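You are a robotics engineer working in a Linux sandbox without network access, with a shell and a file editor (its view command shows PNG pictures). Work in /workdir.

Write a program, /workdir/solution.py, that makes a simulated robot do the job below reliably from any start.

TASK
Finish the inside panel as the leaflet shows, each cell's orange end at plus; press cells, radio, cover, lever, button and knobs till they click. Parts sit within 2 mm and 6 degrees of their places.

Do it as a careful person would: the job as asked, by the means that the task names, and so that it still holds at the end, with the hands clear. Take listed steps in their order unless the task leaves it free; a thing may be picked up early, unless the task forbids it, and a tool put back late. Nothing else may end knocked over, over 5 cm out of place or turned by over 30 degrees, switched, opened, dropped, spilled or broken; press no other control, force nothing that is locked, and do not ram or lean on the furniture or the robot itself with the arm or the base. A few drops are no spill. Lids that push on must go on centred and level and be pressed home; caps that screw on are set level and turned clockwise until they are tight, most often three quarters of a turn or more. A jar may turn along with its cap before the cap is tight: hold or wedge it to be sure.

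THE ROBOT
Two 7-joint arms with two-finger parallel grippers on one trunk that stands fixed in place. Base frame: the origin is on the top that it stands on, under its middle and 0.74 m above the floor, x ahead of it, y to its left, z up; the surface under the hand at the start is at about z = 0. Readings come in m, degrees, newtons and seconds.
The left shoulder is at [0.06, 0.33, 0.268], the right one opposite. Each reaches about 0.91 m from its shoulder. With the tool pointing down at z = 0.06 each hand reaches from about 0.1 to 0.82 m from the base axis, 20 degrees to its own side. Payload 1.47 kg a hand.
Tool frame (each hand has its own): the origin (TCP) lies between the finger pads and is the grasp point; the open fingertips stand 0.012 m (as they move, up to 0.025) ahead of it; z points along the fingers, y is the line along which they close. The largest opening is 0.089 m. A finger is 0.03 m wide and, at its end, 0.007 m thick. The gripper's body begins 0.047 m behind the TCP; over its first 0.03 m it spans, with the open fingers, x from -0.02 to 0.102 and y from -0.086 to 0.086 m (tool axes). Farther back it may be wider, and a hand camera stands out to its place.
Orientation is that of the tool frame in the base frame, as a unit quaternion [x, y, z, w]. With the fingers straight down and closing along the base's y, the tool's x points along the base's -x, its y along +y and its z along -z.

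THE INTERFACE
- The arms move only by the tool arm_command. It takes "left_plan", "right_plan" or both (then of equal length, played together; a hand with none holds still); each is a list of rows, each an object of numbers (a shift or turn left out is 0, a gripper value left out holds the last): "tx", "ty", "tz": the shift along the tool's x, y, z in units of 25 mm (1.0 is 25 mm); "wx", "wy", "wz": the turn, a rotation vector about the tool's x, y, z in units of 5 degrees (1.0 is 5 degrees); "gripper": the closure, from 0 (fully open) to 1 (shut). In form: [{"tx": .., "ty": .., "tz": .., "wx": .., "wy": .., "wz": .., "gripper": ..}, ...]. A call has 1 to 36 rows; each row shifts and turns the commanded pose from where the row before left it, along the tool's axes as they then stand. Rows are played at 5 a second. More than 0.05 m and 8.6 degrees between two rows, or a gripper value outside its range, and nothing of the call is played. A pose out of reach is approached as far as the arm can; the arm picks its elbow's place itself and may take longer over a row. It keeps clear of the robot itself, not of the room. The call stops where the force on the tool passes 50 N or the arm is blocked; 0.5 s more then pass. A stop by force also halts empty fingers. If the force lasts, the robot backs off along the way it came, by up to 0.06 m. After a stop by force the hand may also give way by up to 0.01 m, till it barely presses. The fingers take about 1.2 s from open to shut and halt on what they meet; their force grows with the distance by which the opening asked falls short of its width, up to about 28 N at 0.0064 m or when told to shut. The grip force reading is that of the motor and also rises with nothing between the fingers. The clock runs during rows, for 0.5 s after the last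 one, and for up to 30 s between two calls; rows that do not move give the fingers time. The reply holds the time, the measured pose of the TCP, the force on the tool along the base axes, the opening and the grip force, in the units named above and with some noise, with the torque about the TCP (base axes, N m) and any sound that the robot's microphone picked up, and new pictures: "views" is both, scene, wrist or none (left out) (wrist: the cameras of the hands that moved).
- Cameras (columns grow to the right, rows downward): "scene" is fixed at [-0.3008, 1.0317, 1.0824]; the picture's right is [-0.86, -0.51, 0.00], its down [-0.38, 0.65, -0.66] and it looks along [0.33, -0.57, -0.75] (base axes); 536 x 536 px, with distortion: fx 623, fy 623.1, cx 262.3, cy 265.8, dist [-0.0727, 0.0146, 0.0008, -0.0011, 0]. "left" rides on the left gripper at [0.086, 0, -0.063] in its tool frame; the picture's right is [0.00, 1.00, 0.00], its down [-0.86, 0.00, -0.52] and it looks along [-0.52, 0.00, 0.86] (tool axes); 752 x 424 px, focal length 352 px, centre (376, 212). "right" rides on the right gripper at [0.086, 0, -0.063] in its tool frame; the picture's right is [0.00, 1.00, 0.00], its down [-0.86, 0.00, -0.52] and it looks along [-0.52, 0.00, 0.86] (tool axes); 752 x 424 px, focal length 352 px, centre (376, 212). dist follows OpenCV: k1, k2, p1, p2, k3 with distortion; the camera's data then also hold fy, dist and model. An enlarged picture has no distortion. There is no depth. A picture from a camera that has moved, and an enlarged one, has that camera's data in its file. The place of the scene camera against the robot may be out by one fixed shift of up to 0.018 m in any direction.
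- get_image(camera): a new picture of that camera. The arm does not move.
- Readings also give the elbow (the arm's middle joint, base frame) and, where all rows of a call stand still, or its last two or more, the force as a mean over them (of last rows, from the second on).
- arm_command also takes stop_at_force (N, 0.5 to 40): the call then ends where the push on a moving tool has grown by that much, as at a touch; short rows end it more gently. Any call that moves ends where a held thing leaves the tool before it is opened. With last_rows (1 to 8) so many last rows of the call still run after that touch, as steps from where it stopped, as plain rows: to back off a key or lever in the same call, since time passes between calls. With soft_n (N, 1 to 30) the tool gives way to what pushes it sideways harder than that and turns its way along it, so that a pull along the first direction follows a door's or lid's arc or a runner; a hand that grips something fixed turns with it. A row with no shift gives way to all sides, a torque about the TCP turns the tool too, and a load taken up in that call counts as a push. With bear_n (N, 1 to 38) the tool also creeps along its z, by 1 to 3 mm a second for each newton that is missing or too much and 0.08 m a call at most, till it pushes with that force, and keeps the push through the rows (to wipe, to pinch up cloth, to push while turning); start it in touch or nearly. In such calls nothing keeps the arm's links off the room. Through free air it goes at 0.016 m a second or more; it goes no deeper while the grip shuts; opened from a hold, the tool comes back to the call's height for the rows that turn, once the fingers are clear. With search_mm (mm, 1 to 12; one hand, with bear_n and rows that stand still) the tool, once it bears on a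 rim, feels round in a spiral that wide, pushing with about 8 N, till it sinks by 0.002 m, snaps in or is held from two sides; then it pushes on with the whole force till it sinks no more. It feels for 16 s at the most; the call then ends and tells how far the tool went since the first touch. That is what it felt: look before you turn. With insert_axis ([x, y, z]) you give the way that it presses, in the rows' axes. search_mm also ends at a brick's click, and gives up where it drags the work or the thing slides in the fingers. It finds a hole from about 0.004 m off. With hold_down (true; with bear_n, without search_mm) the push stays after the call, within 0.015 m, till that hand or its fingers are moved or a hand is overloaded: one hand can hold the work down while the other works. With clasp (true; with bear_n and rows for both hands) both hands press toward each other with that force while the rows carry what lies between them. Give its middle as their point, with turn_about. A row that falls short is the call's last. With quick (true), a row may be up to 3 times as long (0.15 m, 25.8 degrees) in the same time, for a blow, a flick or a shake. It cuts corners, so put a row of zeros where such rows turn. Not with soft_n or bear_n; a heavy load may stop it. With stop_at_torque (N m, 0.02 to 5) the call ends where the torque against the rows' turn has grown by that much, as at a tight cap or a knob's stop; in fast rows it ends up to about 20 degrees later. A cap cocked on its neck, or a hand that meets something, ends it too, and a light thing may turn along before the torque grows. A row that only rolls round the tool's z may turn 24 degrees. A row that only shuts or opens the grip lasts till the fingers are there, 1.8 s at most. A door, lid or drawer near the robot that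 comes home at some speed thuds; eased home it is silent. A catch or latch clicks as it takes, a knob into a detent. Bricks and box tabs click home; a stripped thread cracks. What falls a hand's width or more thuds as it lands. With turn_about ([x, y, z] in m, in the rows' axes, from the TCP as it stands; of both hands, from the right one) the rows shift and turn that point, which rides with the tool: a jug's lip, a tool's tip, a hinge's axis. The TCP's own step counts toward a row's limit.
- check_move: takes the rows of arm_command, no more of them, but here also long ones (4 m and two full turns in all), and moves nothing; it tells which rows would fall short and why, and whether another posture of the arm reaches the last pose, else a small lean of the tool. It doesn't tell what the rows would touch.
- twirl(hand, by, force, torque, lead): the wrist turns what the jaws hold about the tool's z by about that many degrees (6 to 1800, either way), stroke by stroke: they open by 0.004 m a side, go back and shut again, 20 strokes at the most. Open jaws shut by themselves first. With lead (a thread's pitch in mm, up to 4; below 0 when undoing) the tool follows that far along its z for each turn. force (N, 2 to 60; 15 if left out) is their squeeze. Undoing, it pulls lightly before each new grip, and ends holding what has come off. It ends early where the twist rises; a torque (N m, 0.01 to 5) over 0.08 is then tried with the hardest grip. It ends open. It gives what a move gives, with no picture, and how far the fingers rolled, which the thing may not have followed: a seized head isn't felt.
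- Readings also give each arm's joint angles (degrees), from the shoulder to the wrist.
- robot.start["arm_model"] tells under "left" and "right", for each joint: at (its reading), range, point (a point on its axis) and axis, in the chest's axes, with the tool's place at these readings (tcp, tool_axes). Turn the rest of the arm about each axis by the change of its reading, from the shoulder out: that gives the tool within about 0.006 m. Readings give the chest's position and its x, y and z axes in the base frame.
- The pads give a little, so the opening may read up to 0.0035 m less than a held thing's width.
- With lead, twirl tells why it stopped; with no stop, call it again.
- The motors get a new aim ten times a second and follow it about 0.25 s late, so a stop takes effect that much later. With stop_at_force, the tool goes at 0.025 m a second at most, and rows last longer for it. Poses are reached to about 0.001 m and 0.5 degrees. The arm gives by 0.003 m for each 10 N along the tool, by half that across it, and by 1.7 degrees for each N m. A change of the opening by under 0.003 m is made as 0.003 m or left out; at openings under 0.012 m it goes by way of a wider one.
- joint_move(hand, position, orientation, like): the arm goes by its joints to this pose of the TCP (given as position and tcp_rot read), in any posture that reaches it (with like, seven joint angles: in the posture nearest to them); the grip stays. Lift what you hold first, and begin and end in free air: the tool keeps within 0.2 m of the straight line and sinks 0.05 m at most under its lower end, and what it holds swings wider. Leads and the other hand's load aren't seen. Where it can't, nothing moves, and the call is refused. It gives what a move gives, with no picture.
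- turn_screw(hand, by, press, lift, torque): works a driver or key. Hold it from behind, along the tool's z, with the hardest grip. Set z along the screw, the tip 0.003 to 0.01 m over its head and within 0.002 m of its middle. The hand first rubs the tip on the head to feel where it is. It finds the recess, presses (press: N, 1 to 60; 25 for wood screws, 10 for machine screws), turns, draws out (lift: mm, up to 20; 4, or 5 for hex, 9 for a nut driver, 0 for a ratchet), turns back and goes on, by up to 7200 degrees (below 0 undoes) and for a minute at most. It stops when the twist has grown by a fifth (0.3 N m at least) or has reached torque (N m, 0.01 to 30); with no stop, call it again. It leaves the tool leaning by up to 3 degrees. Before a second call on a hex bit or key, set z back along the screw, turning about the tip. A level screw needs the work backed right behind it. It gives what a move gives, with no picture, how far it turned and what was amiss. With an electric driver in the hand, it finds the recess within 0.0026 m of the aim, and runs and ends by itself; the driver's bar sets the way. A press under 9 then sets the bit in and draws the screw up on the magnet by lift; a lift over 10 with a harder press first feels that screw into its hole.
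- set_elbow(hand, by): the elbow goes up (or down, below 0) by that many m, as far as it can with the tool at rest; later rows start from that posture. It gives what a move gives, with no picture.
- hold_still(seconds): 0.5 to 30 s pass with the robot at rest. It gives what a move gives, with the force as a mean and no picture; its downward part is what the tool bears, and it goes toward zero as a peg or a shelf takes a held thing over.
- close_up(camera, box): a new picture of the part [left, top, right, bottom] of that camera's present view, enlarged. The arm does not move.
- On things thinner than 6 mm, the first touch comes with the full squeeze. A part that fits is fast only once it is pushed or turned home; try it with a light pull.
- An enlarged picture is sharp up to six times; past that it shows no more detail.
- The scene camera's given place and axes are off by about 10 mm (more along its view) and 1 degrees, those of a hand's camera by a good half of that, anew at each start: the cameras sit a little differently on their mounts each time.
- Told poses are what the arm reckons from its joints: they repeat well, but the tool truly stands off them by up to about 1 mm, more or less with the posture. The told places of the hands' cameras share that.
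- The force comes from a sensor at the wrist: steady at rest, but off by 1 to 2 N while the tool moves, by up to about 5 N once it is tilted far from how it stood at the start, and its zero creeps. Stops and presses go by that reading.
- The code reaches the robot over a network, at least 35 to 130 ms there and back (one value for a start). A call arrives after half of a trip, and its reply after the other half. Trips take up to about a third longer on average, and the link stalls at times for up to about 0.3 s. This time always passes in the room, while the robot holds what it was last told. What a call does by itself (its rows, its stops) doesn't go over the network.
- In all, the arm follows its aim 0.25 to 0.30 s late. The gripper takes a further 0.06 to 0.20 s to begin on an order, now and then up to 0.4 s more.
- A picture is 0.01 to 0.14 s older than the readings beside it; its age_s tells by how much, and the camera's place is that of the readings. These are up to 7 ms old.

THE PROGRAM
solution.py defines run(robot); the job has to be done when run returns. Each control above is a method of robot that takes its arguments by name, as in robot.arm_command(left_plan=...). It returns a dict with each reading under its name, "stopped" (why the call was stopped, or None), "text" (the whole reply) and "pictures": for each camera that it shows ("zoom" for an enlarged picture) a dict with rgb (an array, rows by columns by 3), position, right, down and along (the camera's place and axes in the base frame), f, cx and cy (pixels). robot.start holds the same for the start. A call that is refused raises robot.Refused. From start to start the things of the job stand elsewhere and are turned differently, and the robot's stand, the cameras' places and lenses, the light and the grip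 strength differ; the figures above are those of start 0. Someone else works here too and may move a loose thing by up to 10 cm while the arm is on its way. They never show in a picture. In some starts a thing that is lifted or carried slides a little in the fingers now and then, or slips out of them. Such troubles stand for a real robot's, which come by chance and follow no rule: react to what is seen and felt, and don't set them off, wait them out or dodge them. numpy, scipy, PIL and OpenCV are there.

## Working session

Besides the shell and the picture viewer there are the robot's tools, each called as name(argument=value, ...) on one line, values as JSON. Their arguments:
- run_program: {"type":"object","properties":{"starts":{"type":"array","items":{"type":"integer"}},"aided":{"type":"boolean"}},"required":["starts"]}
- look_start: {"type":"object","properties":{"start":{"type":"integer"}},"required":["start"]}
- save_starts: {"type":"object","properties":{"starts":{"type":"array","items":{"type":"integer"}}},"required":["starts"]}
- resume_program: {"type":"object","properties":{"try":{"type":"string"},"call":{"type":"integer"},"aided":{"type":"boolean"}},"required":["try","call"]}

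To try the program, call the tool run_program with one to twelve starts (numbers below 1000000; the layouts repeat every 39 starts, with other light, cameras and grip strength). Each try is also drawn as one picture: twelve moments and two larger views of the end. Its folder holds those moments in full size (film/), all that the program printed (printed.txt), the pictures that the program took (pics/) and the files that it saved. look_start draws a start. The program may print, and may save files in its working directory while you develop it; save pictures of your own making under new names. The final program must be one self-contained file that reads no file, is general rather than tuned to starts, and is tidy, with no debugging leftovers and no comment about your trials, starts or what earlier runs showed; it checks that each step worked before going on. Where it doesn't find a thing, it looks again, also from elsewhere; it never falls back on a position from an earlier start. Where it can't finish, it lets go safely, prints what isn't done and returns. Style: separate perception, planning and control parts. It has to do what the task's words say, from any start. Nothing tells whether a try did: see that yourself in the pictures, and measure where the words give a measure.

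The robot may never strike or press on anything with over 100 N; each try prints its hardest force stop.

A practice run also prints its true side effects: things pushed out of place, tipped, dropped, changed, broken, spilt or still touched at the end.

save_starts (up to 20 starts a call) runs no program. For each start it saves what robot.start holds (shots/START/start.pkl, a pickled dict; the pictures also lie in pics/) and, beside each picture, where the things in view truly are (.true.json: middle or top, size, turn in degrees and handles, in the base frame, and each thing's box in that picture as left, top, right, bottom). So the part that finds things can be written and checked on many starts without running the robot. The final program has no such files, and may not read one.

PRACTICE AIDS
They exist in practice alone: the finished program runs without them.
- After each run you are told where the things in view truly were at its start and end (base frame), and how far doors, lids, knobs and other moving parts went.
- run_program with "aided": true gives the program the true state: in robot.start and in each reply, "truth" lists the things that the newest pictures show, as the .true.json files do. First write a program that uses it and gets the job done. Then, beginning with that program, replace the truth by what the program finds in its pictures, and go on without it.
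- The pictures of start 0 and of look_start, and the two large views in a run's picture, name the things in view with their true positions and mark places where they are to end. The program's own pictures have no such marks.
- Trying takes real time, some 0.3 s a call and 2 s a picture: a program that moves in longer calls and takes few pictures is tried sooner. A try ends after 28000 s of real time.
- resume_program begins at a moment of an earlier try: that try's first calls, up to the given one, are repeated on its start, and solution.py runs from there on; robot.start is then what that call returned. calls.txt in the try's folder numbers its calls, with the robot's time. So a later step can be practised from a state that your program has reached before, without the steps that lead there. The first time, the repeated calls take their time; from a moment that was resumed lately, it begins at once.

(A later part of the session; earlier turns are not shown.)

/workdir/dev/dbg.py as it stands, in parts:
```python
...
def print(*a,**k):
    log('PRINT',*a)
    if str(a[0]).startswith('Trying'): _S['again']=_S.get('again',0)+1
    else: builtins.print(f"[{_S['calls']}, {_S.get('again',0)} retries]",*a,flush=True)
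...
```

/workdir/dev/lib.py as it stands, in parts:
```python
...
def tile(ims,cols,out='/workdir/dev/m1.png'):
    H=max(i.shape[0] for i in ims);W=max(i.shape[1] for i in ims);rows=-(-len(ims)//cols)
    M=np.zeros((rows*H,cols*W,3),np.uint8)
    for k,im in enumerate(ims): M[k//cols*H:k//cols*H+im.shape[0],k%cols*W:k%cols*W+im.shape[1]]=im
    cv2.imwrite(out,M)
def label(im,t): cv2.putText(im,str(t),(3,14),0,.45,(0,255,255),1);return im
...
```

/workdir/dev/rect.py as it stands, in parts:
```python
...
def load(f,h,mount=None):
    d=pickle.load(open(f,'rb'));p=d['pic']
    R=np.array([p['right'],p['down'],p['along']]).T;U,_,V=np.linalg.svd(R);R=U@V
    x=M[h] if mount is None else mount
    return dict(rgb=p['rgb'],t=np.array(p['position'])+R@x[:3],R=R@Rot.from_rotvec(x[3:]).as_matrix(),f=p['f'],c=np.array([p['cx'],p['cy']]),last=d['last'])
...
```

View /workdir/runs/038_start252/film.png

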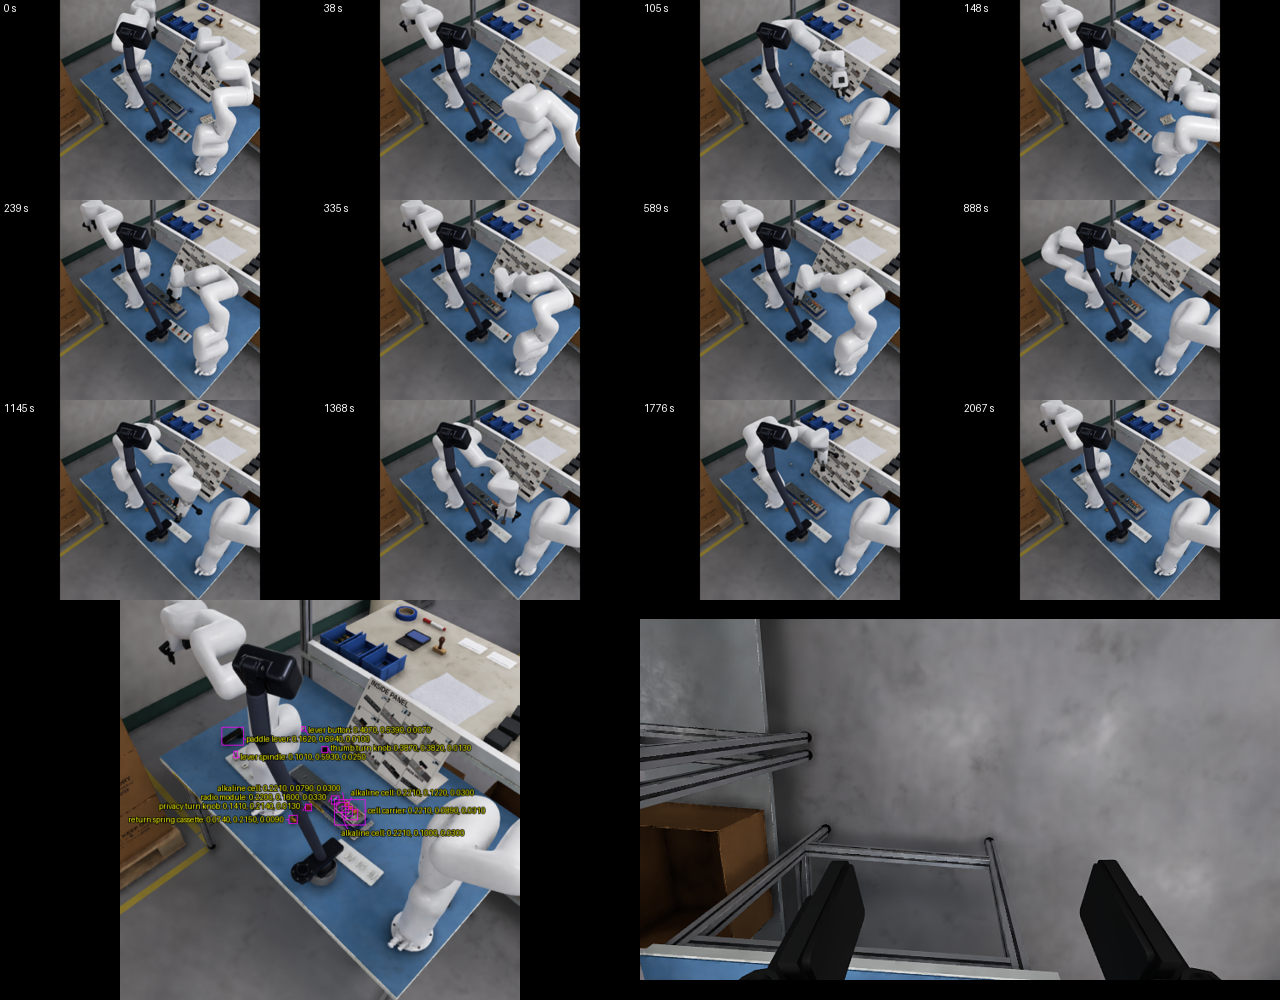

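```bash
cd /workdir && cat dev/lib.py; ls runs/038_start252/pics | awk -F_ '$1>=199 && $1<=260' | grep png | tr '\n' ' '; sed -n 200,212p runs/038_start252/calls.txt | cut -c1-200
```

```text
import pickle,glob,sys,os,time
for _f in sorted(glob.glob('/workdir/src/*.py')): exec(compile(open(_f).read(),_f,'exec'))
np.set_printoptions(precision=2,suppress=True,linewidth=170)
def loadp(f): return pickle.load(open(f,'rb'))
def draw(view,shape,T,im=None,col=(0,255,0),sc=1,gamma=.7):
    if im is None:
        im=(255*(view.rgb/255.)**gamma).astype(np.uint8)[:,:,::-1].copy()
        if sc!=1: im=cv2.resize(im,None,fx=sc,fy=sc,interpolation=cv2.INTER_CUBIC)
    i,rim=shape.seen_from(carry(inverse(T),view.eye));P=carry(T,shape.points[i]);P=P[~view.blocked(P)]
    for u in (view.project(P)+.5)*sc-.5:
        u=np.round(u).astype(int)
        if 0<=u[0]<im.shape[1] and 0<=u[1]<im.shape[0]: im[u[1],u[0]]=col
    return im
def tile(ims,cols,out='/workdir/dev/m1.png'):
    H=max(i.shape[0] for i in ims);W=max(i.shape[1] for i in ims);rows=-(-len(ims)//cols)
    M=np.zeros((rows*H,cols*W,3),np.uint8)
    for k,im in enumerate(ims): M[k//cols*H:k//cols*H+im.shape[0],k%cols*W:k%cols*W+im.shape[1]]=im
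    cv2.imwrite(out,M)
def label(im,t): cv2.putText(im,str(t),(3,14),0,.45,(0,255,255),1);return im
def vload(f):
    d=loadp(f if f.endswith('pkl') else glob.glob(f+'*.pkl')[0]);v=View.__new__(View)
    v.tool,v.pose,v.focal,v.centre,v.rgb=d['tool'],d['pose'],d['focal'],d['centre'],d['rgb'];v.size=np.array(v.rgb.shape[1::-1]);v.gains=d.get('gains',np.ones(3))
    v.hand=d['hand'];v.readings=d['readings']
    v.blockers=[(finger_shape(round(1000*d['readings'][v.hand+'_finger_gap'])),v.tool)];return v
def refine(fn,p,V,Ts,fixed=(),rounds=4,spread=(1,1,1,.25,.25,.25),first=2.5):
    p=dict(p);S=fn(p);keys=[k for k in p if k not in fixed]
    def merit(S,sg):
        tot=0;n=0
        for v,T in zip(V,Ts):
            e=edge_evidence(v,S,T,T,1.2,900)
            if e: tot+=(e[2]*np.exp(-.5*(e[1]/np.hypot(sg,.5*e[3])[:,None])**2)).max(1).mean();n+=1
        return tot/n
    for r in range(rounds):
        Ts=[fit_shape([(v,S)],T,spread,frame=T@shift(*S.middle),reach=first if r==0 else .8).pose for v,T in zip(V,Ts)]
        for k in keys:
            st=[.5,.25,.12,.06][r];sg=[.25,.15,.1,.08][r]
            c=[p[k]+d*st for d in((0,-1,1,-2,2)+((-3,3,-4,4,-6,6) if r==0 else ())) if p[k]+d*st>0 or p[k]<=0]
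            m=[merit(fn({**p,k:x}),sg) for x in c];m[0]+=.0015
            p[k]=c[int(np.argmax(m))]
        S=fn(p)
    print({k:round(v,2) for k,v in p.items()},round(merit(S,.1),2));print('   ',[untwist(T).round(1).tolist() for T in Ts])
    return [draw(v,S,T,gamma=.55) for v,T in zip(V,Ts)]
def sload(n):
    d=loadp(glob.glob(f'/workdir/runs/*_start{n}/survey.pkl')[-1])
    for r in d['recs']+d['cal']:
        for p in [r['pic']]+[z['pic'] for z in r.get('zooms',[])]: p['rgb']=cv2.imdecode(p['rgb'],1)
    return d
SURVEYS=[39,43,45,47,48,50,52,57,61,64,69,70,73,76]
def survey(n):
    d=sload(n);M=loadp('/workdir/dev/mounts.pkl')[n];W=World(d['start']);views=[];T={}
    for r in d['recs']:
        v=View(r['pic'],r['tcp'],M[r['hand']],np.ones(3));v.hand=r['hand'];v.gap=r['gap'];v.postures=r['postures'];views.append(v);v.blockers=[(finger_shape(round(r['gap'])),v.tool)]
        v.zooms=[]
        for z in r['zooms']:
            w=View(z['pic'],r['tcp'],M[r['hand']],np.ones(3));w.name=z['name'];w.middle=z['middle'];w.blockers=[(finger_shape(round(r['gap'])),w.tool)];v.zooms.append(w)
        for t in r['truth']: T[t['name'],tuple(np.round(t.get('centre',[0])[:2],2))]=t
    return W,views,list(T.values())
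def _dbg():
    s=open('/workdir/dev/dbg.py').read();g=globals()
    exec(s[s.index('_SH='):s.index('def _draw')],g);exec(s[s.index('def _restore'):s.index('def _wrap')],g)
def wload(f):
    """world+planner from a state or view pickle"""
    _dbg();d=loadp(glob.glob(f)[0]);s=d.get('state',d);W=World(loadp('/workdir/shots/0/start.pkl'));_restore(W,s);W.postures=s['postures'];W.gaps=s['gaps'];P=Planner(W);P.refused=s['refused']
    if 'rgb' not in d: return W,P
    v=View.__new__(View);v.tool,v.pose,v.focal,v.centre,v.rgb=d['tool'],d['pose'],d['focal'],d['centre'],cv2.imdecode(d['rgb'],1);v.size=np.array(v.rgb.shape[1::-1]);v.gains=d.get('gains',np.ones(3))
    v.blockers=[(_SH[n] if isinstance(n,str) else finger_shape(round(2*(n[1]-18))),T) for n,T in d['blockers']]
    if d.get('foreign') is not None:
        v.foreign=cv2.imdecode(d['foreign'],0).astype(np.float32);v.foreign=np.where(v.foreign==255,np.nan,v.foreign/200).astype(np.float32);v.taken=cv2.imdecode(d['taken'],0).astype(np.float32)
    return W,P,v,d
import json
def pview(f,mount=CAMERA):
    j=json.load(open(f));j['rgb']=cv2.imread(f[:-5]+'.png')[:,:,::-1].copy()
    R=Rotation.from_matrix(np.array([j[k] for k in('right','down','along')]).T).as_matrix()
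    tool=pose(np.array(j['position'])*1000,R)@inverse(CAMERA)
    return View(j,tool[:3,3],mount,np.ones(3))
203_zoom.png 211_zoom.png 216_right.png 217_zoom.png 234_zoom.png 247_left.png 251_left.png 252_zoom.png 258_right.png 259_zoom.png 200 372.9 s arm_command
201 375.3 s arm_command
202 376.6 s arm_command
203 378.2 s arm_command
204 379.0 s arm_command
205 380.4 s arm_command
206 382.3 s arm_command
207 384.9 s hold_still
208 387.6 s arm_command
209 389.0 s joint_move
210 390.3 s joint_move
211 390.4 s get_image
212 393.8 s joint_move
```

```bash
cd /workdir && python3 - <<'E'
import glob,json
for f in sorted(glob.glob('runs/038_start252/pics/*.json')):
    j=json.load(open(f));print(f.split('/')[-1],[round(x*1000) for x in j['position']],round(j['f']),end=' | ')
E
ls runs/038_start252/v02[0-3]* | grep jpg; cat src/e3_scout.py
```

```text
000_left.json [293, 516, 395] 352 | 000_right.json [299, 72, 369] 352 | 000_scene.json [-456, -450, 1210] 557 | 007_left.json [203, -65, 440] 352 | 010_left.json [203, -65, 440] 352 | 012_left.json [203, -65, 440] 352 | 014_left.json [203, -65, 440] 352 | 018_left.json [465, 223, 440] 352 | 020_left.json [381, 600, 440] 352 | 023_left.json [22, 749, 440] 352 | 026_right.json [24, -747, 440] 352 | 029_right.json [23, -748, 440] 352 | 031_right.json [23, -748, 440] 352 | 033_right.json [23, -748, 440] 352 | 037_right.json [383, -600, 439] 352 | 039_right.json [466, -221, 440] 352 | 042_right.json [204, 65, 439] 352 | 045_zoom.json [360, 97, 248] 1461 | 056_zoom.json [293, 18, 183] 1620 | 062_zoom.json [279, 44, 186] 1331 | 071_zoom.json [357, -136, 312] 1393 | 078_zoom.json [372, -120, 255] 1057 | 084_right.json [311, 163, 154] 352 | 085_zoom.json [311, 163, 154] 755 | 097_zoom.json [421, -80, 249] 764 | 102_zoom.json [238, -107,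 156] 680 | 108_zoom.json [238, -107, 152] 554 | 111_right.json [222, 177, 146] 352 | 112_zoom.json [222, 177, 146] 521 | 127_zoom.json [106, 136, 249] 2034 | 130_zoom.json [162, 70, 249] 1485 | 132_zoom.json [166, 22, 249] 1506 | 138_zoom.json [210, 29, 152] 1096 | 147_zoom.json [204, 28, 148] 956 | 151_right.json [321, 120, 142] 352 | 152_zoom.json [321, 120, 142] 738 | 167_zoom.json [112, -8, 249] 2014 | 173_zoom.json [214, -20, 152] 1104 | 181_zoom.json [209, -22, 147] 956 | 187_right.json [118, 99, 142] 352 | 188_zoom.json [118, 100, 142] 751 | 203_zoom.json [73, -77, 177] 1007 | 211_zoom.json [56, -79, 174] 810 | 216_right.json [274, 81, 169] 352 | 217_zoom.json [274, 81, 169] 713 | 234_zoom.json [239, -113, 134] 1191 | 247_left.json [226, -121, 255] 352 | 251_left.json [361, -206, 213] 352 | 252_zoom.json [361, -205, 213] 509 | 258_right.json [279, -562, 211] 352 | 259_zoom.json [279, -562, 211] 427 | 261_zoom.json [332, -496, 287] 637 | 264_zoom.json [144, -415, 271] 352 | 267_zoom.json [95, -86, 287] 634 | 270_zoom.json [398, -297, 286] 426 | 273_zoom.json [163, 68, 212] 1315 | 277_zoom.json [506, 598, 251] 1632 | 279_zoom.json [499, 383, 250] 1728 | 282_zoom.json [141, 63, 340] 2098 | 284_left.json [294, -18, 440] 352 | 286_left.json [480, 323, 440] 352 | 288_left.json [306, 670, 441] 352 | 290_left.json [-14, 743, 441] 352 | 293_right.json [-12, -743, 440] 352 | 295_right.json [308, -670, 439] 352 | 297_right.json [480, -322, 439] 352 | 299_right.json [294, 19, 440] 352 | 302_zoom.json [163, 68, 211] 1296 | 306_zoom.json [507, 597, 250] 1602 | 308_zoom.json [500, 385, 250] 1717 | 311_zoom.json [140, 61, 340] 2099 | 314_zoom.json [333, 486, 212] 1652 | 317_zoom.json [106, 537, 339] 1207 | 322_zoom.json [302, 196, 288] 1174 | 325_left.json [276, -24, 273] 352 |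 326_zoom.json [276, -24, 273] 745 | 328_left.json [277, 41, 285] 352 | 329_zoom.json [277, 41, 285] 747 | 331_left.json [277, 100, 285] 352 | 332_zoom.json [277, 100, 285] 749 | 334_left.json [219, 89, 248] 352 | 335_zoom.json [219, 89, 248] 828 | 337_left.json [367, 239, 248] 352 | 338_zoom.json [367, 239, 248] 713 | 340_zoom.json [318, 131, 273] 706 | 342_zoom.json [318, 197, 286] 706 | 345_zoom.json [219, 249, 307] 877 | 347_zoom.json [219, 309, 306] 875 | 350_zoom.json [304, 472, 248] 742 | 354_zoom.json [106, 74, 273] 730 | 356_zoom.json [106, 140, 285] 727 | 359_zoom.json [121, 142, 285] 709 | 362_zoom.json [390, 260, 247] 730 | 366_zoom.json [176, 349, 306] 706 | 369_left.json [103, -87, 440] 352 | 371_left.json [427, 128, 440] 352 | 373_left.json [437, 516, 440] 352 | 375_left.json [125, 746, 440] 352 | 378_right.json [125, -745, 439] 352 | 381_right.json [439, -514, 440] 352 | 383_right.json [428, -127, 439] 352 | 385_right.json [105, 88, 439] 352 | 387_zoom.json [150, 141, 339] 1987 | 391_zoom.json [434, 484, 251] 1717 | 397_zoom.json [-44, 161, 250] 789 | 398_zoom.json [-44, 161, 250] 1028 | 403_zoom.json [318, 489, 213] 1175 | 405_zoom.json [391, 329, 250] 789 | 408_zoom.json [130, -142, 288] 1062 | 410_zoom.json [204, -163, 250] 1111 | 412_zoom.json [540, 386, 271] 808 | 415_zoom.json [506, 598, 250] 1583 | 417_zoom.json [501, 386, 250] 1675 | 420_zoom.json [491, 478, 340] 2098 | 423_zoom.json [204, 36, 250] 673 | 426_zoom.json [218, 81, 340] 1818 | 429_zoom.json [491, 478, 340] 1212 | 432_zoom.json [48, -120, 250] 780 | 433_zoom.json [48, -120, 250] 2098 | 437_zoom.json [510, 604, 287] 1135 | 439_zoom.json [98, 747, 250] 2099 | 442_zoom.json [200, -30, 250] 896 | 445_zoom.json [190, 731, 250] 2065 | 448_zoom.json [248, -172, 250] 914 | 452_zoom.json [219,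 799, 250] 1084 | 454_zoom.json [213, 633, 250] 793 | 457_zoom.json [158, 126, 250] 592 | 460_zoom.json [35, 574, 250] 847 | 464_zoom.json [207, -15, 250] 872 | 465_zoom.json [207, -15, 250] 2098 | 468_zoom.json [-2, 576, 250] 810 | 471_zoom.json [158, 125, 250] 591 | 474_zoom.json [142, -8, 250] 824 | 477_zoom.json [232, 574, 250] 847 | 480_zoom.json [69, -138, 250] 926 | 483_zoom.json [28, -205, 250] 545 | 488_zoom.json [306, 582, 250] 768 | 491_zoom.json [155, 124, 213] 890 | 493_zoom.json [309, -145, 212] 610 | 496_zoom.json [183, -164, 250] 472 | 499_zoom.json [149, 625, 249] 378 | 501_zoom.json [66, 662, 339] 626 | 504_zoom.json [264, 427, 250] 378 | 506_zoom.json [224, 503, 340] 693 | 508_zoom.json [22, 478, 271] 515 | 510_zoom.json [92, 539, 340] 1958 | 514_zoom.json [289, 199, 288] 1930 | 523_zoom.json [179, 104, 168] 1088 | 524_right.json [179, 104, 168] 352 | 525_zoom.json [179, 104, 168] 498 | 530_zoom.json [351, 216, 224] 814 | 535_zoom.json [178, 266, 284] 734 | runs/038_start252/v0224_sea0_cell.jpg
runs/038_start252/v0224_sea1_cell.jpg
runs/038_start252/v0226_sea0_cell.jpg
runs/038_start252/v0226_sea1_cell.jpg
runs/038_start252/v0229_sea0_cell.jpg
runs/038_start252/v0229_sea1_cell.jpg
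runs/038_start252/v0231_sea0_cell.jpg
runs/038_start252/v0231_sea1_cell.jpg
runs/038_start252/v0233_rec_cassette.jpg
runs/038_start252/v0237_rec_button.jpg
runs/038_start252/v0239_rec_thumb_knob.jpg
# ======================================================================================
# Control: looking
# ======================================================================================

class Scout:
    """Takes the pictures that keep the world's record of the table true."""
    BEARINGS = (95, 40, -15, -70)

    def __init__(self, mover):
        self.mover, self.rig, self.planner, self.world = mover, mover.rig, mover.planner, mover.world
        self.mount_support = {hand: 0.0 for hand in OTHER}
        self.surveys = 0
        self.remedies = []      # what is left to try should the part in work be missed
        self.hunches = []       # matches for it that were too weak to act on at once

    def look(self, hand, points=None, margin=4.0, ignoring=()):
        """A view that knows what stands in it."""
        view = self.rig.look(hand, points, margin)
        view.blockers = [(finger_shape(round(self.world.gaps[whose])),
                          view.tool if whose == hand else self.rig.tool(whose)) for whose in OTHER]
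        view.blockers += [(thing.shape, thing.pose) for thing in self.world.besides(*ignoring) if thing.kind]
        return view

    def look_at_table(self, hand, thing, margin):
        """A close view of something that lies about; the board under it is set right on the way."""
        world, view = self.world, self.look(hand, thing.corners, margin, ignoring=[thing])
        boards = [board for board in world.furniture if board.shape in BOARDS]
        for board in boards:
            if board.shape.distance(carry(inverse(board.pose), thing.middle)) < 30:
                fit = fit_shape([(view, board.shape)], board.pose, (2, 2, 0, 0, 0, 0.5), shift(*thing.middle), 4)
                board.pose = fit.pose if fit.support > 0.35 else board.pose
        grounds = [other.shape for other in world.home(*STEPS) if other.kind is not CELL]
        view.foreign = foreign(view, world.furniture)
        view.taken = view.cover([item for item in view.blockers if item[0] not in grounds], 1).astype(np.float32)
        if isinstance(thing, Patch) and thing.suspect in PALE:
            view.taken[view.cover([(PEGS, board.pose) for board in boards if board.shape is PARTS_BOARD], 1)] = 1
        view.blockers += [(other.shape, other.pose) for other in world.furniture
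                          if other.shape in (*BOARDS, MAST, ARM_FOOT)]
        view.blockers.append((POCKET_WALLS, world.housing.pose @ SUNKEN))
        return view

    def calibrate(self, hand, open_view):
        views, gaps = [open_view], [self.world.gaps[hand]]
        for gap in (62, 35, 12):
            self.rig.set_gap(hand, gap, pause=1)
            views.append(self.rig.look(hand))
            gaps.append(self.world.gaps[hand])
        mount, support = find_mount(views, gaps)
        if support > self.mount_support[hand]:
            self.rig.mounts[hand], self.mount_support[hand] = mount, support

    def overviews(self):
        """Views of the whole table, from other places at each survey."""
        views, aside = [], (0, 14, -14)[self.surveys % 3]
        for hand in OTHER:
            mine = []
            for bearing in self.BEARINGS[::-SIDE[hand]]:
                try:
                    self.mover.take_up(self.planner.plan_overview(hand, min(bearing + aside, 100)))
                except Blocked:
                    continue
                mine.append(self.look(hand))
                if self.mount_support[hand] < 0.52:
                    self.calibrate(hand, mine[-1])
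            if (gains := find_gains(mine)) is not None:
                self.rig.gains[hand] = gains
            for view in mine:
                view.pose, view.gains = view.tool @ self.rig.mounts[hand], self.rig.gains[hand]
            views += mine
        if not views:
            raise Blocked('no camera could be brought over the table')
        return views

    def survey(self, keen=False):
        """Forgets where all loose things are and charts the table anew."""
        world = self.world
        unseen = [] if world.with_shape(EASEL) else [Thing(AHEAD, np.eye(4))]
        boards = [thing for thing in world.things if thing.shape in BOARDS]
        for thing in world.loose(*STEPS):
            if world.level_at(thing.middle[None, :2]) > BOARD_TOP + 1:
                world.lose(thing.kind, thing.pose)
        charted = [patch for patch in world.patches if patch.pose[2, 3] < BOARD_TOP + 1]
        world.things = world.besides(*world.loose(*STEPS), *charted) + unseen
        try:
            views = self.overviews()
        finally:
            world.things = world.besides(*unseen)
        self.surveys += 1
        world.table, found = find_furniture(views, world.besides(*boards, *world.patches))
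        world.things = world.besides(*(world.with_shape(thing.shape) for thing in found)) + found
        if world.with_shape(PARTS_BOARD) and not world.home(SPINDLE):
            world.things.append(Thing(SPINDLE.shape, world.with_shape(PARTS_BOARD).pose @ shift(*HOLDER), SPINDLE))
        world.things += Chart(views, world.besides(*world.patches)).patches(world.table, keen)

    def watcher(self, patch):
        """The hand whose camera has a good view of a patch from where it is, if any."""
        for hand in OTHER:
            camera = self.rig.tool(hand) @ self.rig.mounts[hand]
            local = carry(inverse(camera), patch.corners)
            in_frame = (np.abs(local[:, :2] / local[:, 2:] + (0, 0.2)) < (0.8, 0.35)).all()
            slant = tilt_of(unit(camera[:3, 3] - patch.middle))
            well_placed = in_frame and 150 < local[:, 2].mean() < 380 and 12 < slant < 42
            if well_placed and self.planner.in_sight(patch, camera[:3, 3]):
                return hand
        return None

    def face(self, patch):
        """Brings a camera to a new side of the patch; the hand is returned."""
        hand = None if patch.looks else self.watcher(patch)
        patch.looks.append(np.zeros(2))
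        if not hand:
            stand = self.planner.plan_look(patch)
            self.mover.take_up(stand)
            hand = stand.hand
        patch.looks[-1] = unit((carry(self.rig.tool(hand), CAMERA[:3, 3]) - patch.middle)[:2])
        return hand

    def look_round(self, hand, patch):
        """Charts the table round a place where a part is missed; whatever is new there may be that part."""
        world = self.world
        chart = Chart([self.look(hand)], world.besides(*world.patches))
        for new in chart.patches(world.table):
            away = norm((new.middle - patch.middle)[:2])
            known = any(norm((new.middle - old.middle)[:2]) < 20 for old in world.patches if old is not patch)
            if STRAY_REACH / 2 < away < 220 and not known:
                new.suspect, new.stray = patch.suspect, True
                world.things.append(new)
        around = patch.middle[:2] + circle(STRAY_REACH)
        would_show = not (patch.suspect in PALE and world.level_at(around).any())
        if would_show and chart.bare[chart.inside(around)].mean() > 0.9:
            world.things.remove(patch)

    def identify(self, patch, wanted):
        """The part at a patch, or None. One view will do for a part that rests where the survey saw it."""
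        kinds, again = sorted(filter(self.world.free_seats, STEPS), key=patch.misfit), len(patch.views) > 1
        kinds = [kind for kind in kinds if patch.misfit(kind) < patch.misfit(kinds[0]) + (4 if again else 1.3)]
        found = None if patch.stray else recognise(patch.views[-1], patch, kinds, self.world)
        patch.suspect = found.kind if found else patch.suspect
        if found and not found.leaning:
            return self.oriented(found, patch)
        kind = patch.suspect or (wanted if wanted in kinds[:4] else None)
        found = search(patch.views, patch, kind, self.world) if kind and again else None
        if found and found.quality > SURE_MATCH:
            return self.oriented(found, patch)
        if found and kind is wanted:
            self.hunches.append(right_way_round(patch.views, found) or found)
        return None

    def oriented(self, found, patch):
        """The match with its ends the right way round; if the views don't tell, None, and a better look is prepared."""
        turned = right_way_round(patch.views if found.leaning else patch.views[-1:], found)
        if not turned:
            if patch.stray:
                self.world.things = self.world.besides(*self.world.strays(found.kind))
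                patch = self.world.mark(found.kind, found.pose)
            patch.toward = found.pose[:2, :3] @ found.kind.badge.facing
        return turned

    def enter(self, found):
        """Puts a part on record in place of the patches that it explains."""
        thing = Thing(found.kind.shape, found.pose, found.kind, leaning=found.leaning)
        outline = cv2.convexHull(thing.corners[:, :2].astype(np.float32))
        explained = [patch for patch in self.world.patches
                     if cv2.pointPolygonTest(outline, tuple(patch.middle[:2]), True) > -8]
        self.world.things = self.world.besides(*explained, *self.world.strays(found.kind)) + [thing]

    def inspect(self, patch, wanted=None):
        """Looks at a patch from close by; it may turn out to be one part, several or, after three looks, none."""
        if len(patch.looks) >= 3:
            self.world.things.remove(patch)
            return
        hand = self.face(patch)
        if patch.stray and not patch.views:
            self.look_round(hand, patch)
        if patch not in self.world.things:
            return
        margin = STRAY_REACH + 10 if patch.stray or (patch.views and not patch.suspect) else 14
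        patch.views = patch.views[-1:] + [self.look_at_table(hand, patch, margin)]
        unexplained = 1.0
        while unexplained > 0.4 and (found := self.identify(patch, wanted)):
            self.world.things = self.world.besides(patch)
            self.enter(found)
            for view in patch.views:
                view.blockers.append((found.kind.shape, found.pose))
                view.taken[view.cover(view.blockers[-1:], 2)] = 1
            unexplained -= 1 if patch.stray else 1.3 * Patch.of(found.kind, found.pose).size.prod() / patch.size.prod()
            patch.suspect = wanted = None

    def suspect_boards(self, kind):
        """A pale part on a board doesn't show on a chart: each piece of the boards has to be searched."""
        for board in (thing for thing in self.world.furniture if thing.shape in BOARDS and kind in PALE):
            reach = np.maximum(board.shape.high[:2] - 35, 0)
            for x, y, _ in lattice((*-reach, 0), (*reach, 0), 2 * STRAY_REACH):
                self.world.lose(kind, board.pose @ shift(x, y))

    def suspect_housing(self, kind):
        """Nor does what has fallen on the housing or its fixture."""
        for y in (-125, -60, 0, 60, 125):
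            self.world.lose(kind, self.world.housing.pose @ shift(y=y))

    def follow_hunch(self):
        if self.hunches:
            best, = heaviest(self.hunches, 1)
            self.hunches = [other for other in self.hunches if apart(other.pose, best.pose)[0] > 10]
            self.enter(best)

    def expect(self, kind):
        """Starts afresh on the ways to find a part of this kind."""
        self.hunches = []
        self.remedies = [self.survey, lambda: self.suspect_boards(kind), lambda: self.suspect_housing(kind),
                         lambda: self.survey(keen=True)] + [self.follow_hunch] * 3

    def find(self, kind):
        """A loose part of the kind, with what lies round it known too."""
        world = self.world
        while not world.loose(kind) or world.strays(kind):
            doubt = 5 if len(self.remedies) > 3 else np.inf
            if likely := [patch for patch in world.patches if patch.misfit(kind) < doubt]:
                with contextlib.suppress(Blocked):
                    self.inspect(min(likely, key=lambda patch: patch.misfit(kind) + len(patch.looks) / 2), kind)
            elif self.remedies:
                self.remedies.pop(0)()
            else:
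                raise GiveUp(f'the {kind.name} is nowhere to be seen')
        thing = max(world.loose(kind), key=lambda thing: round(thing.middle[2] / 10))
        while near := [patch for patch in world.patches if len(patch.looks) < 2
                       and norm(patch.middle - thing.middle) < patch.shape.radius + thing.shape.radius + 45]:
            self.inspect(near[0])
        return thing
```

```bash
cd /workdir && python3 - <<'E'
exec(open('dev/lib.py').read())
d='runs/038_start252/pics/'
ims=[label(cv2.imread(d+n+'.png'),n) for n in ('234_zoom','247_left','251_left','258_right','299_right','369_left')]
ims=[cv2.resize(i,(752,int(752*i.shape[0]/i.shape[1]))) if i.shape[0]/i.shape[1]<.57 else cv2.resize(i,(int(424*i.shape[1]/i.shape[0]),424)) for i in ims]
tile(ims,2)
E
```

```text
(no output)
```

View /workdir/dev/m1.png

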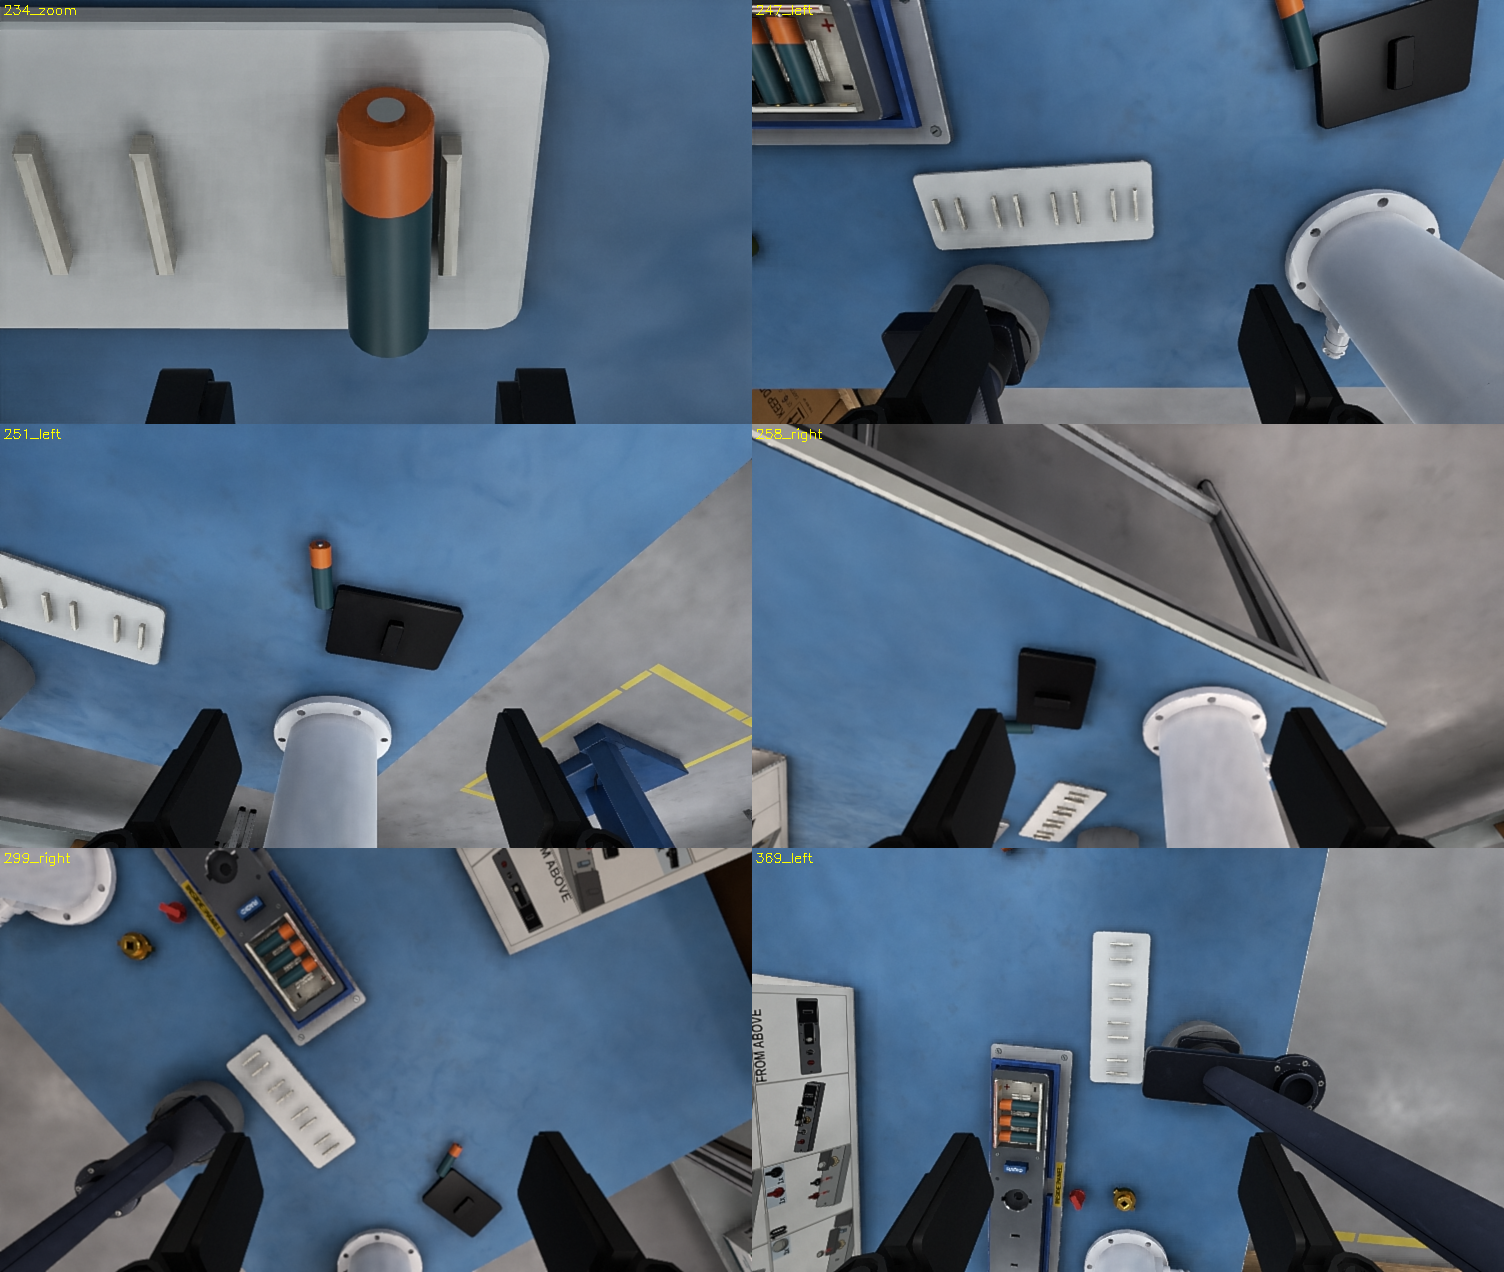

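```bash
cd /workdir && cat src/c3_parts.py
```

```text
# ======================================================================================
# Perception: which part lies at a place, and how
# ======================================================================================

def turned_down(direction):
    return pose(rotation=Rotation.align_vectors([-Z], [direction])[0].as_matrix())


def poses_on_level(kind, downs):
    """The part with each direction that makes a difference pointing down, its middle over the origin."""
    distinct = []
    for down in downs:
        if all((carry(kind.turns, down) @ other).max() < 0.96 for other in distinct):
            distinct.append(down)
    return [shift(*-carry(T, kind.shape.middle)[:2], -carry(T, kind.shape.corners)[:, 2].min()) @ T
            for T in map(turned_down, distinct)]


@functools.cache
def resting_poses(kind):
    """The ways in which a part can lie on a level surface."""
    corners = kind.shape.corners - kind.filling.mean(axis=0)
    faces = ConvexHull(corners).equations
    tipped = unit(at_height(circle(0.1, 12), -1))
    return poses_on_level(kind, [
        down for *down, offset in faces[np.argsort(-faces[:, 3])]
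        if (corners @ (tipped @ turned_down(down)[:3, :3]).T).max(axis=0).min() > 0.02 - offset])


@functools.cache
def leaning_poses(kind, count=110):
    """The ways in which it can lie against something, evenly spread."""
    heights, angles = np.linspace(-0.99, 0.99, count), np.arange(count) * np.pi * (3 - np.sqrt(5))
    across = np.sqrt(1 - heights[:, None] ** 2) * np.c_[np.cos(angles), np.sin(angles)]
    return poses_on_level(kind, np.c_[across, heights])


def ring_round(mask, width):
    return (cv2.dilate(mask.astype(np.uint8), np.ones((2 * width + 1,) * 2)) > 0) & ~mask


def evidence_picture(view):
    """Three layers: two for the way in which an edge runs at each pixel, one for whether it is foreign."""
    down, right = np.gradient(cv2.GaussianBlur(view.tone, (0, 0), 0.9), axis=(0, 1))
    doubled = np.dstack([(down ** 2 - right ** 2).sum(axis=2), -2 * (down * right).sum(axis=2)])
    slope = np.sqrt(norm(doubled))
    plain = slope / (slope + 5) * (1 - view.taken)
    layers = np.dstack([unit(doubled) * plain[..., None], np.nan_to_num(view.foreign, nan=0.5) * (1 - view.taken)])
    return cv2.GaussianBlur(layers.astype(np.float32), (0, 0), 1.8)


def template(view, shape, T):
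    """What the evidence picture should show of a shape at this pose."""
    index, rim = shape.seen_from(carry(inverse(T), view.eye))
    points = carry(T, shape.points[index])
    pixels = view.project(points)
    x, y = ((view.project(points + shape.tangents[index] @ T[:3, :3].T * 0.1) - pixels) * (1 + rim[:, None])).T
    lengths = np.hypot(x, y) + 1e-9
    layers = np.zeros((*view.size[::-1], 3), np.float32)
    columns, rows = np.clip(pixels.round().astype(int), 0, view.size - 1).T
    np.add.at(layers[..., :2], (rows, columns), np.c_[x * x - y * y, 2 * x * y] / lengths[:, None] / lengths.sum())
    inside = view.cover([(shape, T)])
    ring = ring_round(inside, 4)
    layers[..., 2] = 0.5 * (inside / inside.sum() - ring / ring.sum())
    return layers


def guesses(view, kind, rests, place, reach):
    """Rough poses for a part that lies in one of the given ways within reach of a place, the likeliest first."""
    pitch = kind.shape.radius / 40
    slack = int(reach / pitch)
    near = view.window(place + 10 * Z, pitch, 54)
    picture = evidence_picture(view.window(place + 10 * Z, pitch, 54 + slack))
    found = []
    for rest in rests:
        middle = near.on_level(near.size // 2, place[2] + carry(rest, kind.shape.middle)[2])
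        period = 360 // kind.order if abs(rest[2, :3] @ kind.axis) > 0.99 else 360
        trials = []
        for yaw in range(0, period, 10):
            T = shift(*middle[:2], place[2]) @ turn(Z, yaw) @ rest
            scores = cv2.matchTemplate(picture, template(near, kind.shape, T), cv2.TM_CCORR)
            for _ in range(3 if slack > 60 else 1):
                _, score, _, corner = cv2.minMaxLoc(scores)
                cv2.circle(scores, corner, 40, -9, cv2.FILLED)
                move = near.on_level(near.size // 2 + corner - slack, middle[2]) - middle
                trials.append((score, yaw, shift(*move) @ T))
        for handicap in (0, 0.05, 0.1):
            if trials:
                score, yaw, T = max(trials, key=lambda trial: trial[0])
                found.append((score - handicap, T))
                trials = [trial for trial in trials if 25 < (trial[1] - yaw) % period < period - 25
                          or norm(carry(trial[2] - T, kind.shape.middle)) > 0.8 * kind.shape.radius]
    return [T for _, T in sorted(found, key=lambda guess: -guess[0])]


def badge_evidence(view, kind, T):
    """Up to 1 each for seeing the part's badge where the pose has it and for missing it at the other end."""
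    total = 0.0
    for sign, end in ((1, T), (-1, T @ kind.badge.flip)):
        points = carry(end, kind.badge.points)
        seen = view.holds(view.project(points)) & ~view.blocked(points, 0.5)
        seen &= ~kind.shape.hides(carry(inverse(T), points), carry(inverse(T), view.eye), -0.02)
        pixels = view.project(points[seen])
        if seen.mean() > 0.2 and np.linalg.eigvalsh(np.cov(pixels.T))[0] > 2:
            colour = view.sample(view.colour, pixels)
            shown = 5 * (HUES[kind.badge.hue](colour).mean() if kind.badge.hue else norm(colour[:, ::2].std(axis=0)))
            total += sign * np.clip(2 * shown - 1, -1, 1)
    return total


def standing_out(view, kind, T):
    """Up to 0.25 where the pose covers what is foreign; less for each hue that the part shouldn't or should have."""
    inside = view.cover([(kind.shape, T)])
    ring = ring_round(inside, int(3 * view.focal / view.depth(T[:3, 3])) + 1)
    within, around = (np.r_[np.nan_to_num(view.foreign[mask & (view.taken == 0)], nan=unknown), [0.5] * 50].mean()
                      for mask, unknown in ((inside, 0.75), (ring, 0.25)))
    colour = view.colour[inside & (view.taken == 0)]
    shares = {hue: test(colour).sum() / max(len(colour), 1) for hue, test in HUES.items()}
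    wrong = sum(share < 0.08 if hue == kind.hue else hue != 'blue' and share > 0.15 for hue, share in shares.items())
    return 0.25 * (within - around) - 0.3 * wrong


@dataclass
class Match:
    kind: Kind
    pose: np.ndarray
    quality: float              # above GOOD_MATCH for a part that is really there
    weight: float               # grows with how much of the picture the part explains
    leaning: bool = False


GOOD_MATCH, SURE_MATCH = 0.6, 0.7
STRAY_REACH = 40.0


def match(view, kind, start, spread, reach):
    fit = fit_shape([(view, kind.shape)], start, spread, shift(*carry(start, kind.shape.middle)), reach, most=250)
    if not fit.length:
        return Match(kind, start, 0.0, 0.0)
    points = carry(fit.pose, kind.shape.points[kind.shape.seen_from(carry(inverse(fit.pose), view.eye))[0]])
    in_sight = (view.holds(view.project(points)) & ~view.blocked(points)).mean()
    quality = ((fit.support + fit.outline) / 2 + standing_out(view, kind, fit.pose)) * min(1, in_sight / 0.4)
    return Match(kind, kind.upright(fit.pose), quality, np.sqrt(fit.length) * (quality - 0.35))


def heaviest(matches, count):
    return sorted(matches, key=lambda found: -found.weight)[:count]


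def laid_down(view, found, world):
    """The match with the part resting on the level under it, in the way that is nearest to how it seemed."""
    kind, middle = found.kind, carry(found.pose, found.kind.shape.middle)
    downs = -np.concatenate([rest @ kind.turns for rest in resting_poses(kind)])[:, 2, :3] @ found.pose[:3, :3].T
    down = downs[downs[:, 2].argmin()]
    if kind.order > 4 and 5 < tilt_of(found.pose[:3, :3] @ kind.axis) < 175:
        across = unit(np.cross(found.pose[:3, :3] @ kind.axis, Z))
        down = unit(down - across * (down @ across))
    T = shift(*middle) @ turned_down(down) @ shift(*-middle) @ found.pose
    corners = carry(T, kind.shape.corners)
    low = corners[:, 2].min()
    level = np.median(world.level_at(corners[corners[:, 2] < low + 1, :2]))
    start = shift(*view.on_level(view.project(middle), middle[2] + level - low) - middle) @ T
    return match(view, kind, start, (1, 1, 0.2, 0.3, 0.3, 2), 1.5)


def settled(view, found, world):
    """A rough match made exact: the part rests on the level under it, unless it plainly leans on something."""
    kind, lying = found.kind, laid_down(view, found, world)
    leaning = match(view, kind, lying.pose, (2, 2, 2, 6, 6, 4), kind.shape.radius / 6)
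    leaning = match(view, kind, leaning.pose, (1, 1, 1, 3, 3, 2), 2)
    lying, = heaviest([lying, laid_down(view, leaning, world)], 1)
    uneven = np.ptp(world.ground_under(carry(lying.pose, kind.probes))) > 1.5
    tilted = tilt_of((leaning.pose @ inverse(lying.pose))[:3, 2]) > (2 if uneven else 4)
    better = leaning.quality > lying.quality + (0.04 if uneven else 0.12)
    return replace(leaning, leaning=True) if tilted and better else lying


def recognise(view, patch, kinds, world):
    """The best match in one view for one of the kinds resting at a patch, or None."""
    place = np.r_[patch.pose[:2, 3], world.level_at(patch.pose[None, :2, 3])]
    rough = [match(view, kind, T, (2, 2, 0.3, 0.3, 0.3, 5), kind.shape.radius / 8) for kind in kinds
             for T in guesses(view, kind, resting_poses(kind), place, patch.play(kind))[:7]]
    exact = [settled(view, found, world) for found in heaviest(rough, 3)]
    return max((found for found in exact if found.quality > GOOD_MATCH), key=lambda found: found.weight, default=None)


def in_both(views, kind, T):
    """The match on which two views agree, from a pose that is nearly right."""
    fit = fit_shape([(view, kind.shape) for view in views], T, (2, 2, 2, 5, 5, 5),
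                    shift(*carry(T, kind.shape.middle)), 2.5, most=250)
    both = [match(view, kind, fit.pose, (0.5, 0.5, 0.5, 0, 0, 0), 1) for view in views]
    return Match(kind, kind.upright(fit.pose), np.mean([m.quality for m in both]), sum(m.weight for m in both), True)


def pinned_down(found, view, across):
    """A match from one view, its distance and its tilt set right by a view from another side."""
    kind, middle = found.kind, carry(found.pose, found.kind.shape.middle)
    ray, sights = unit(middle - view.eye), [(view, kind.shape), (across, kind.shape)]
    frames = [shift(*middle + way * ray) @ inverse(turned_down(ray)) for way in (0, -10, 10, -20, 20, -30, 30)]
    fit = max((fit_shape(sights, shift(*frame[:3, 3] - middle) @ found.pose, (1, 1, 5, 4, 4, 2), frame, 6, most=120)
               for frame in frames), key=lambda fit: fit.support)
    return in_both((view, across), kind, fit.pose)


def grounded(found, view, across, world):
    """The same, but its distance is set by what it must rest on; so the two cameras may disagree by a few mm."""
    kind, points = found.kind, carry(found.pose, found.kind.probes)
    moves = np.arange(-30, 30, 1.5)[:, None] * unit(points.mean(axis=0) - view.eye)
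    move = min(moves, key=lambda move: abs(np.min(points[:, 2] + move[2] - world.ground_under(points + move)[0])))
    T, across = shift(*move) @ found.pose, copy.copy(across)
    seen = match(across, kind, T, (2, 2, 2, 0.5, 0.5, 0.5), 5).pose
    across.pose = shift(*carry(T, kind.shape.middle) - carry(seen, kind.shape.middle)) @ across.pose
    found = in_both((view, across), kind, T)
    return replace(found, quality=found.quality - 0.06, weight=0.85 * found.weight)


def seat_under(kind, T, world):
    """The free seat that a part lies squarely in or just above, if any."""
    for seat in (seat @ spin for seat in world.free_seats(kind) for spin in kind.turns):
        distance, angle = apart(world.housing.pose @ seat, T)
        if norm((T - world.housing.pose @ seat)[:2, 3]) < 3.5 and angle < 9 and distance < kind.lead:
            return seat
    return None


def possible(found, world):
    """Whether a part can be there: it neither hangs in the air nor lies inside something, other than its socket."""
    kind, points = found.kind, carry(found.pose, found.kind.probes)
    over = points[:, 2] - world.ground_under(points)
    ends = [found.pose] + ([found.pose @ kind.badge.flip] if kind.badge else [])
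    return over.min() < 4 and over.max(axis=0).min() > -4 or any(
        norm((T - world.housing.pose @ seat)[:2, 3]) < 6 and abs(T[2, 2]) > 0.85
        and T[2, 3] > HOUSING_TOP + seat[2, 3] - 3 for T in ends for seat in world.free_seats(kind))


def search(views, patch, kind, world):
    """The match on which two views agree for a part that lies anyhow near a patch, in a seat perhaps; or None."""
    place, reach = patch.pose[:2, 3], STRAY_REACH if patch.stray else patch.play(kind)
    levels = world.level_at(place + np.r_[circle(reach, 8), circle(2 * reach, 16)])
    inner = np.median(levels[:8])
    levels = [inner] + [level for level in (levels.min(), levels.max()) if abs(level - inner) > 12]
    seats = [shift(z=height) @ world.housing.pose @ seat @ spin for seat in world.free_seats(kind)
             for height in np.linspace(0, kind.lead, 3) for spin in kind.turns[:1 if kind.order > 4 else 2]]
    seats = [T for T in seats if norm(T[:2, 3] - place) < reach + kind.shape.radius]
    best, ways = Match(kind, np.eye(4), 0.0, 0.0), [(resting_poses(kind), 12), (leaning_poses(kind), 20)]
    for (rests, count), (view, across) in itertools.product(ways[:len(patch.looks) - 1], (views[::-1], views)):
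        starts = [T for level in levels for T in guesses(view, kind, rests, np.r_[place, level], reach)[:count]]
        rough = [match(view, kind, T, (2, 2, 2, 7, 7, 6), kind.shape.radius / 5) for T in starts + seats]
        exact = [pinned_down(found, view, across) for found in heaviest(rough, 4)]
        exact += [grounded(found, view, across, world) for found in heaviest(rough, 2) if found.quality > SURE_MATCH]
        best, = heaviest([found for found in exact if possible(found, world)] + [best], 1)
        if best.quality > SURE_MATCH:
            break
    if best.quality < GOOD_MATCH:
        return None
    lying = laid_down(views[-1], best, world)
    near = norm(carry(lying.pose, kind.shape.corners) - carry(best.pose, kind.shape.corners)).max() < 4
    return replace(lying, quality=best.quality) if near and lying.quality > best.quality - 0.08 else best


def right_way_round(views, found):
    """The match, turned end for end if the badge says so; None if the views don't tell."""
    if not found.kind.badge:
        return found
    evidence = sum(badge_evidence(view, found.kind, found.pose) for view in views)
    if abs(evidence) < 0.4:
        return None
    turned = found.pose @ (found.kind.badge.flip if evidence < 0 else np.eye(4))
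    return replace(found, pose=match(views[-1], found.kind, turned, (0.5, 0.5, 0.2, 0.3, 0.3, 1), 1).pose)


def confirm(view, thing):
    """The pose of a loose part as a new view shows it, or None if it is no longer there."""
    spread = (2, 2, 1, 2, 2, 2) if thing.leaning else (3, 3, 0.2, 0.3, 0.3, 3)
    found = match(view, thing.kind, thing.pose, spread, 6)
    turned = thing.kind.badge and badge_evidence(view, thing.kind, found.pose) < -0.4
    return found.pose if found.quality > GOOD_MATCH - (0.15 if thing.leaning else 0.08) and not turned else None


def find_in_hand(view, tool, load, slack=1.0):
    """The pose in the tool of a held part, which may have slid or swivelled between the pads."""
    pads = tool @ shift(z=tip_reach(load.width) - 4)
    sights, start = [(view, load.kind.shape)], tool @ load.in_tool
    held = fit_shape(sights, start, np.array([0.6, 0.3, 0.6, 0.5, 3, 2]) * slack, pads, 2.5 * slack)
    slid = fit_shape(sights, start, (4, 0.3 * slack, 4, 0.5 * slack, 12, 2), pads, 12)
    slid = fit_shape(sights, slid.pose, (1, 0.3, 1, 0.5, 3, 2), pads, 2.5)
    return inverse(tool) @ (slid if slid.support > held.support + 0.1 else held).pose


def find_socket(views, housing, seat, base=None):
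    """Where a seat lies, from ever closer views of the housing and of the part that forms its socket, if any."""
    for view, doubt in zip(views, (2.0, 0.7)):
        fit = fit_shape([(view, HOUSING)], housing, np.array([1, 1, 0, 0, 0, 0.2]) * doubt,
                        housing @ shift(y=seat[1, 3]), 2 * doubt)
        housing = fit.pose if fit.support > 0.25 else housing
    if base is None:
        return housing, housing @ seat
    view = copy.copy(views[-1])
    view.blockers = [(shape, T) for shape, T in view.blockers if shape is not base.kind.shape]
    start = housing @ base.seat
    fit = fit_shape([(view, base.shape)], start, (0.5, 0.5, 0.1, 0.1, 0.1, 0.7), housing @ seat, 1.5)
    return housing, (fit.pose if fit.support > 0.4 else start) @ inverse(base.seat) @ seat
```

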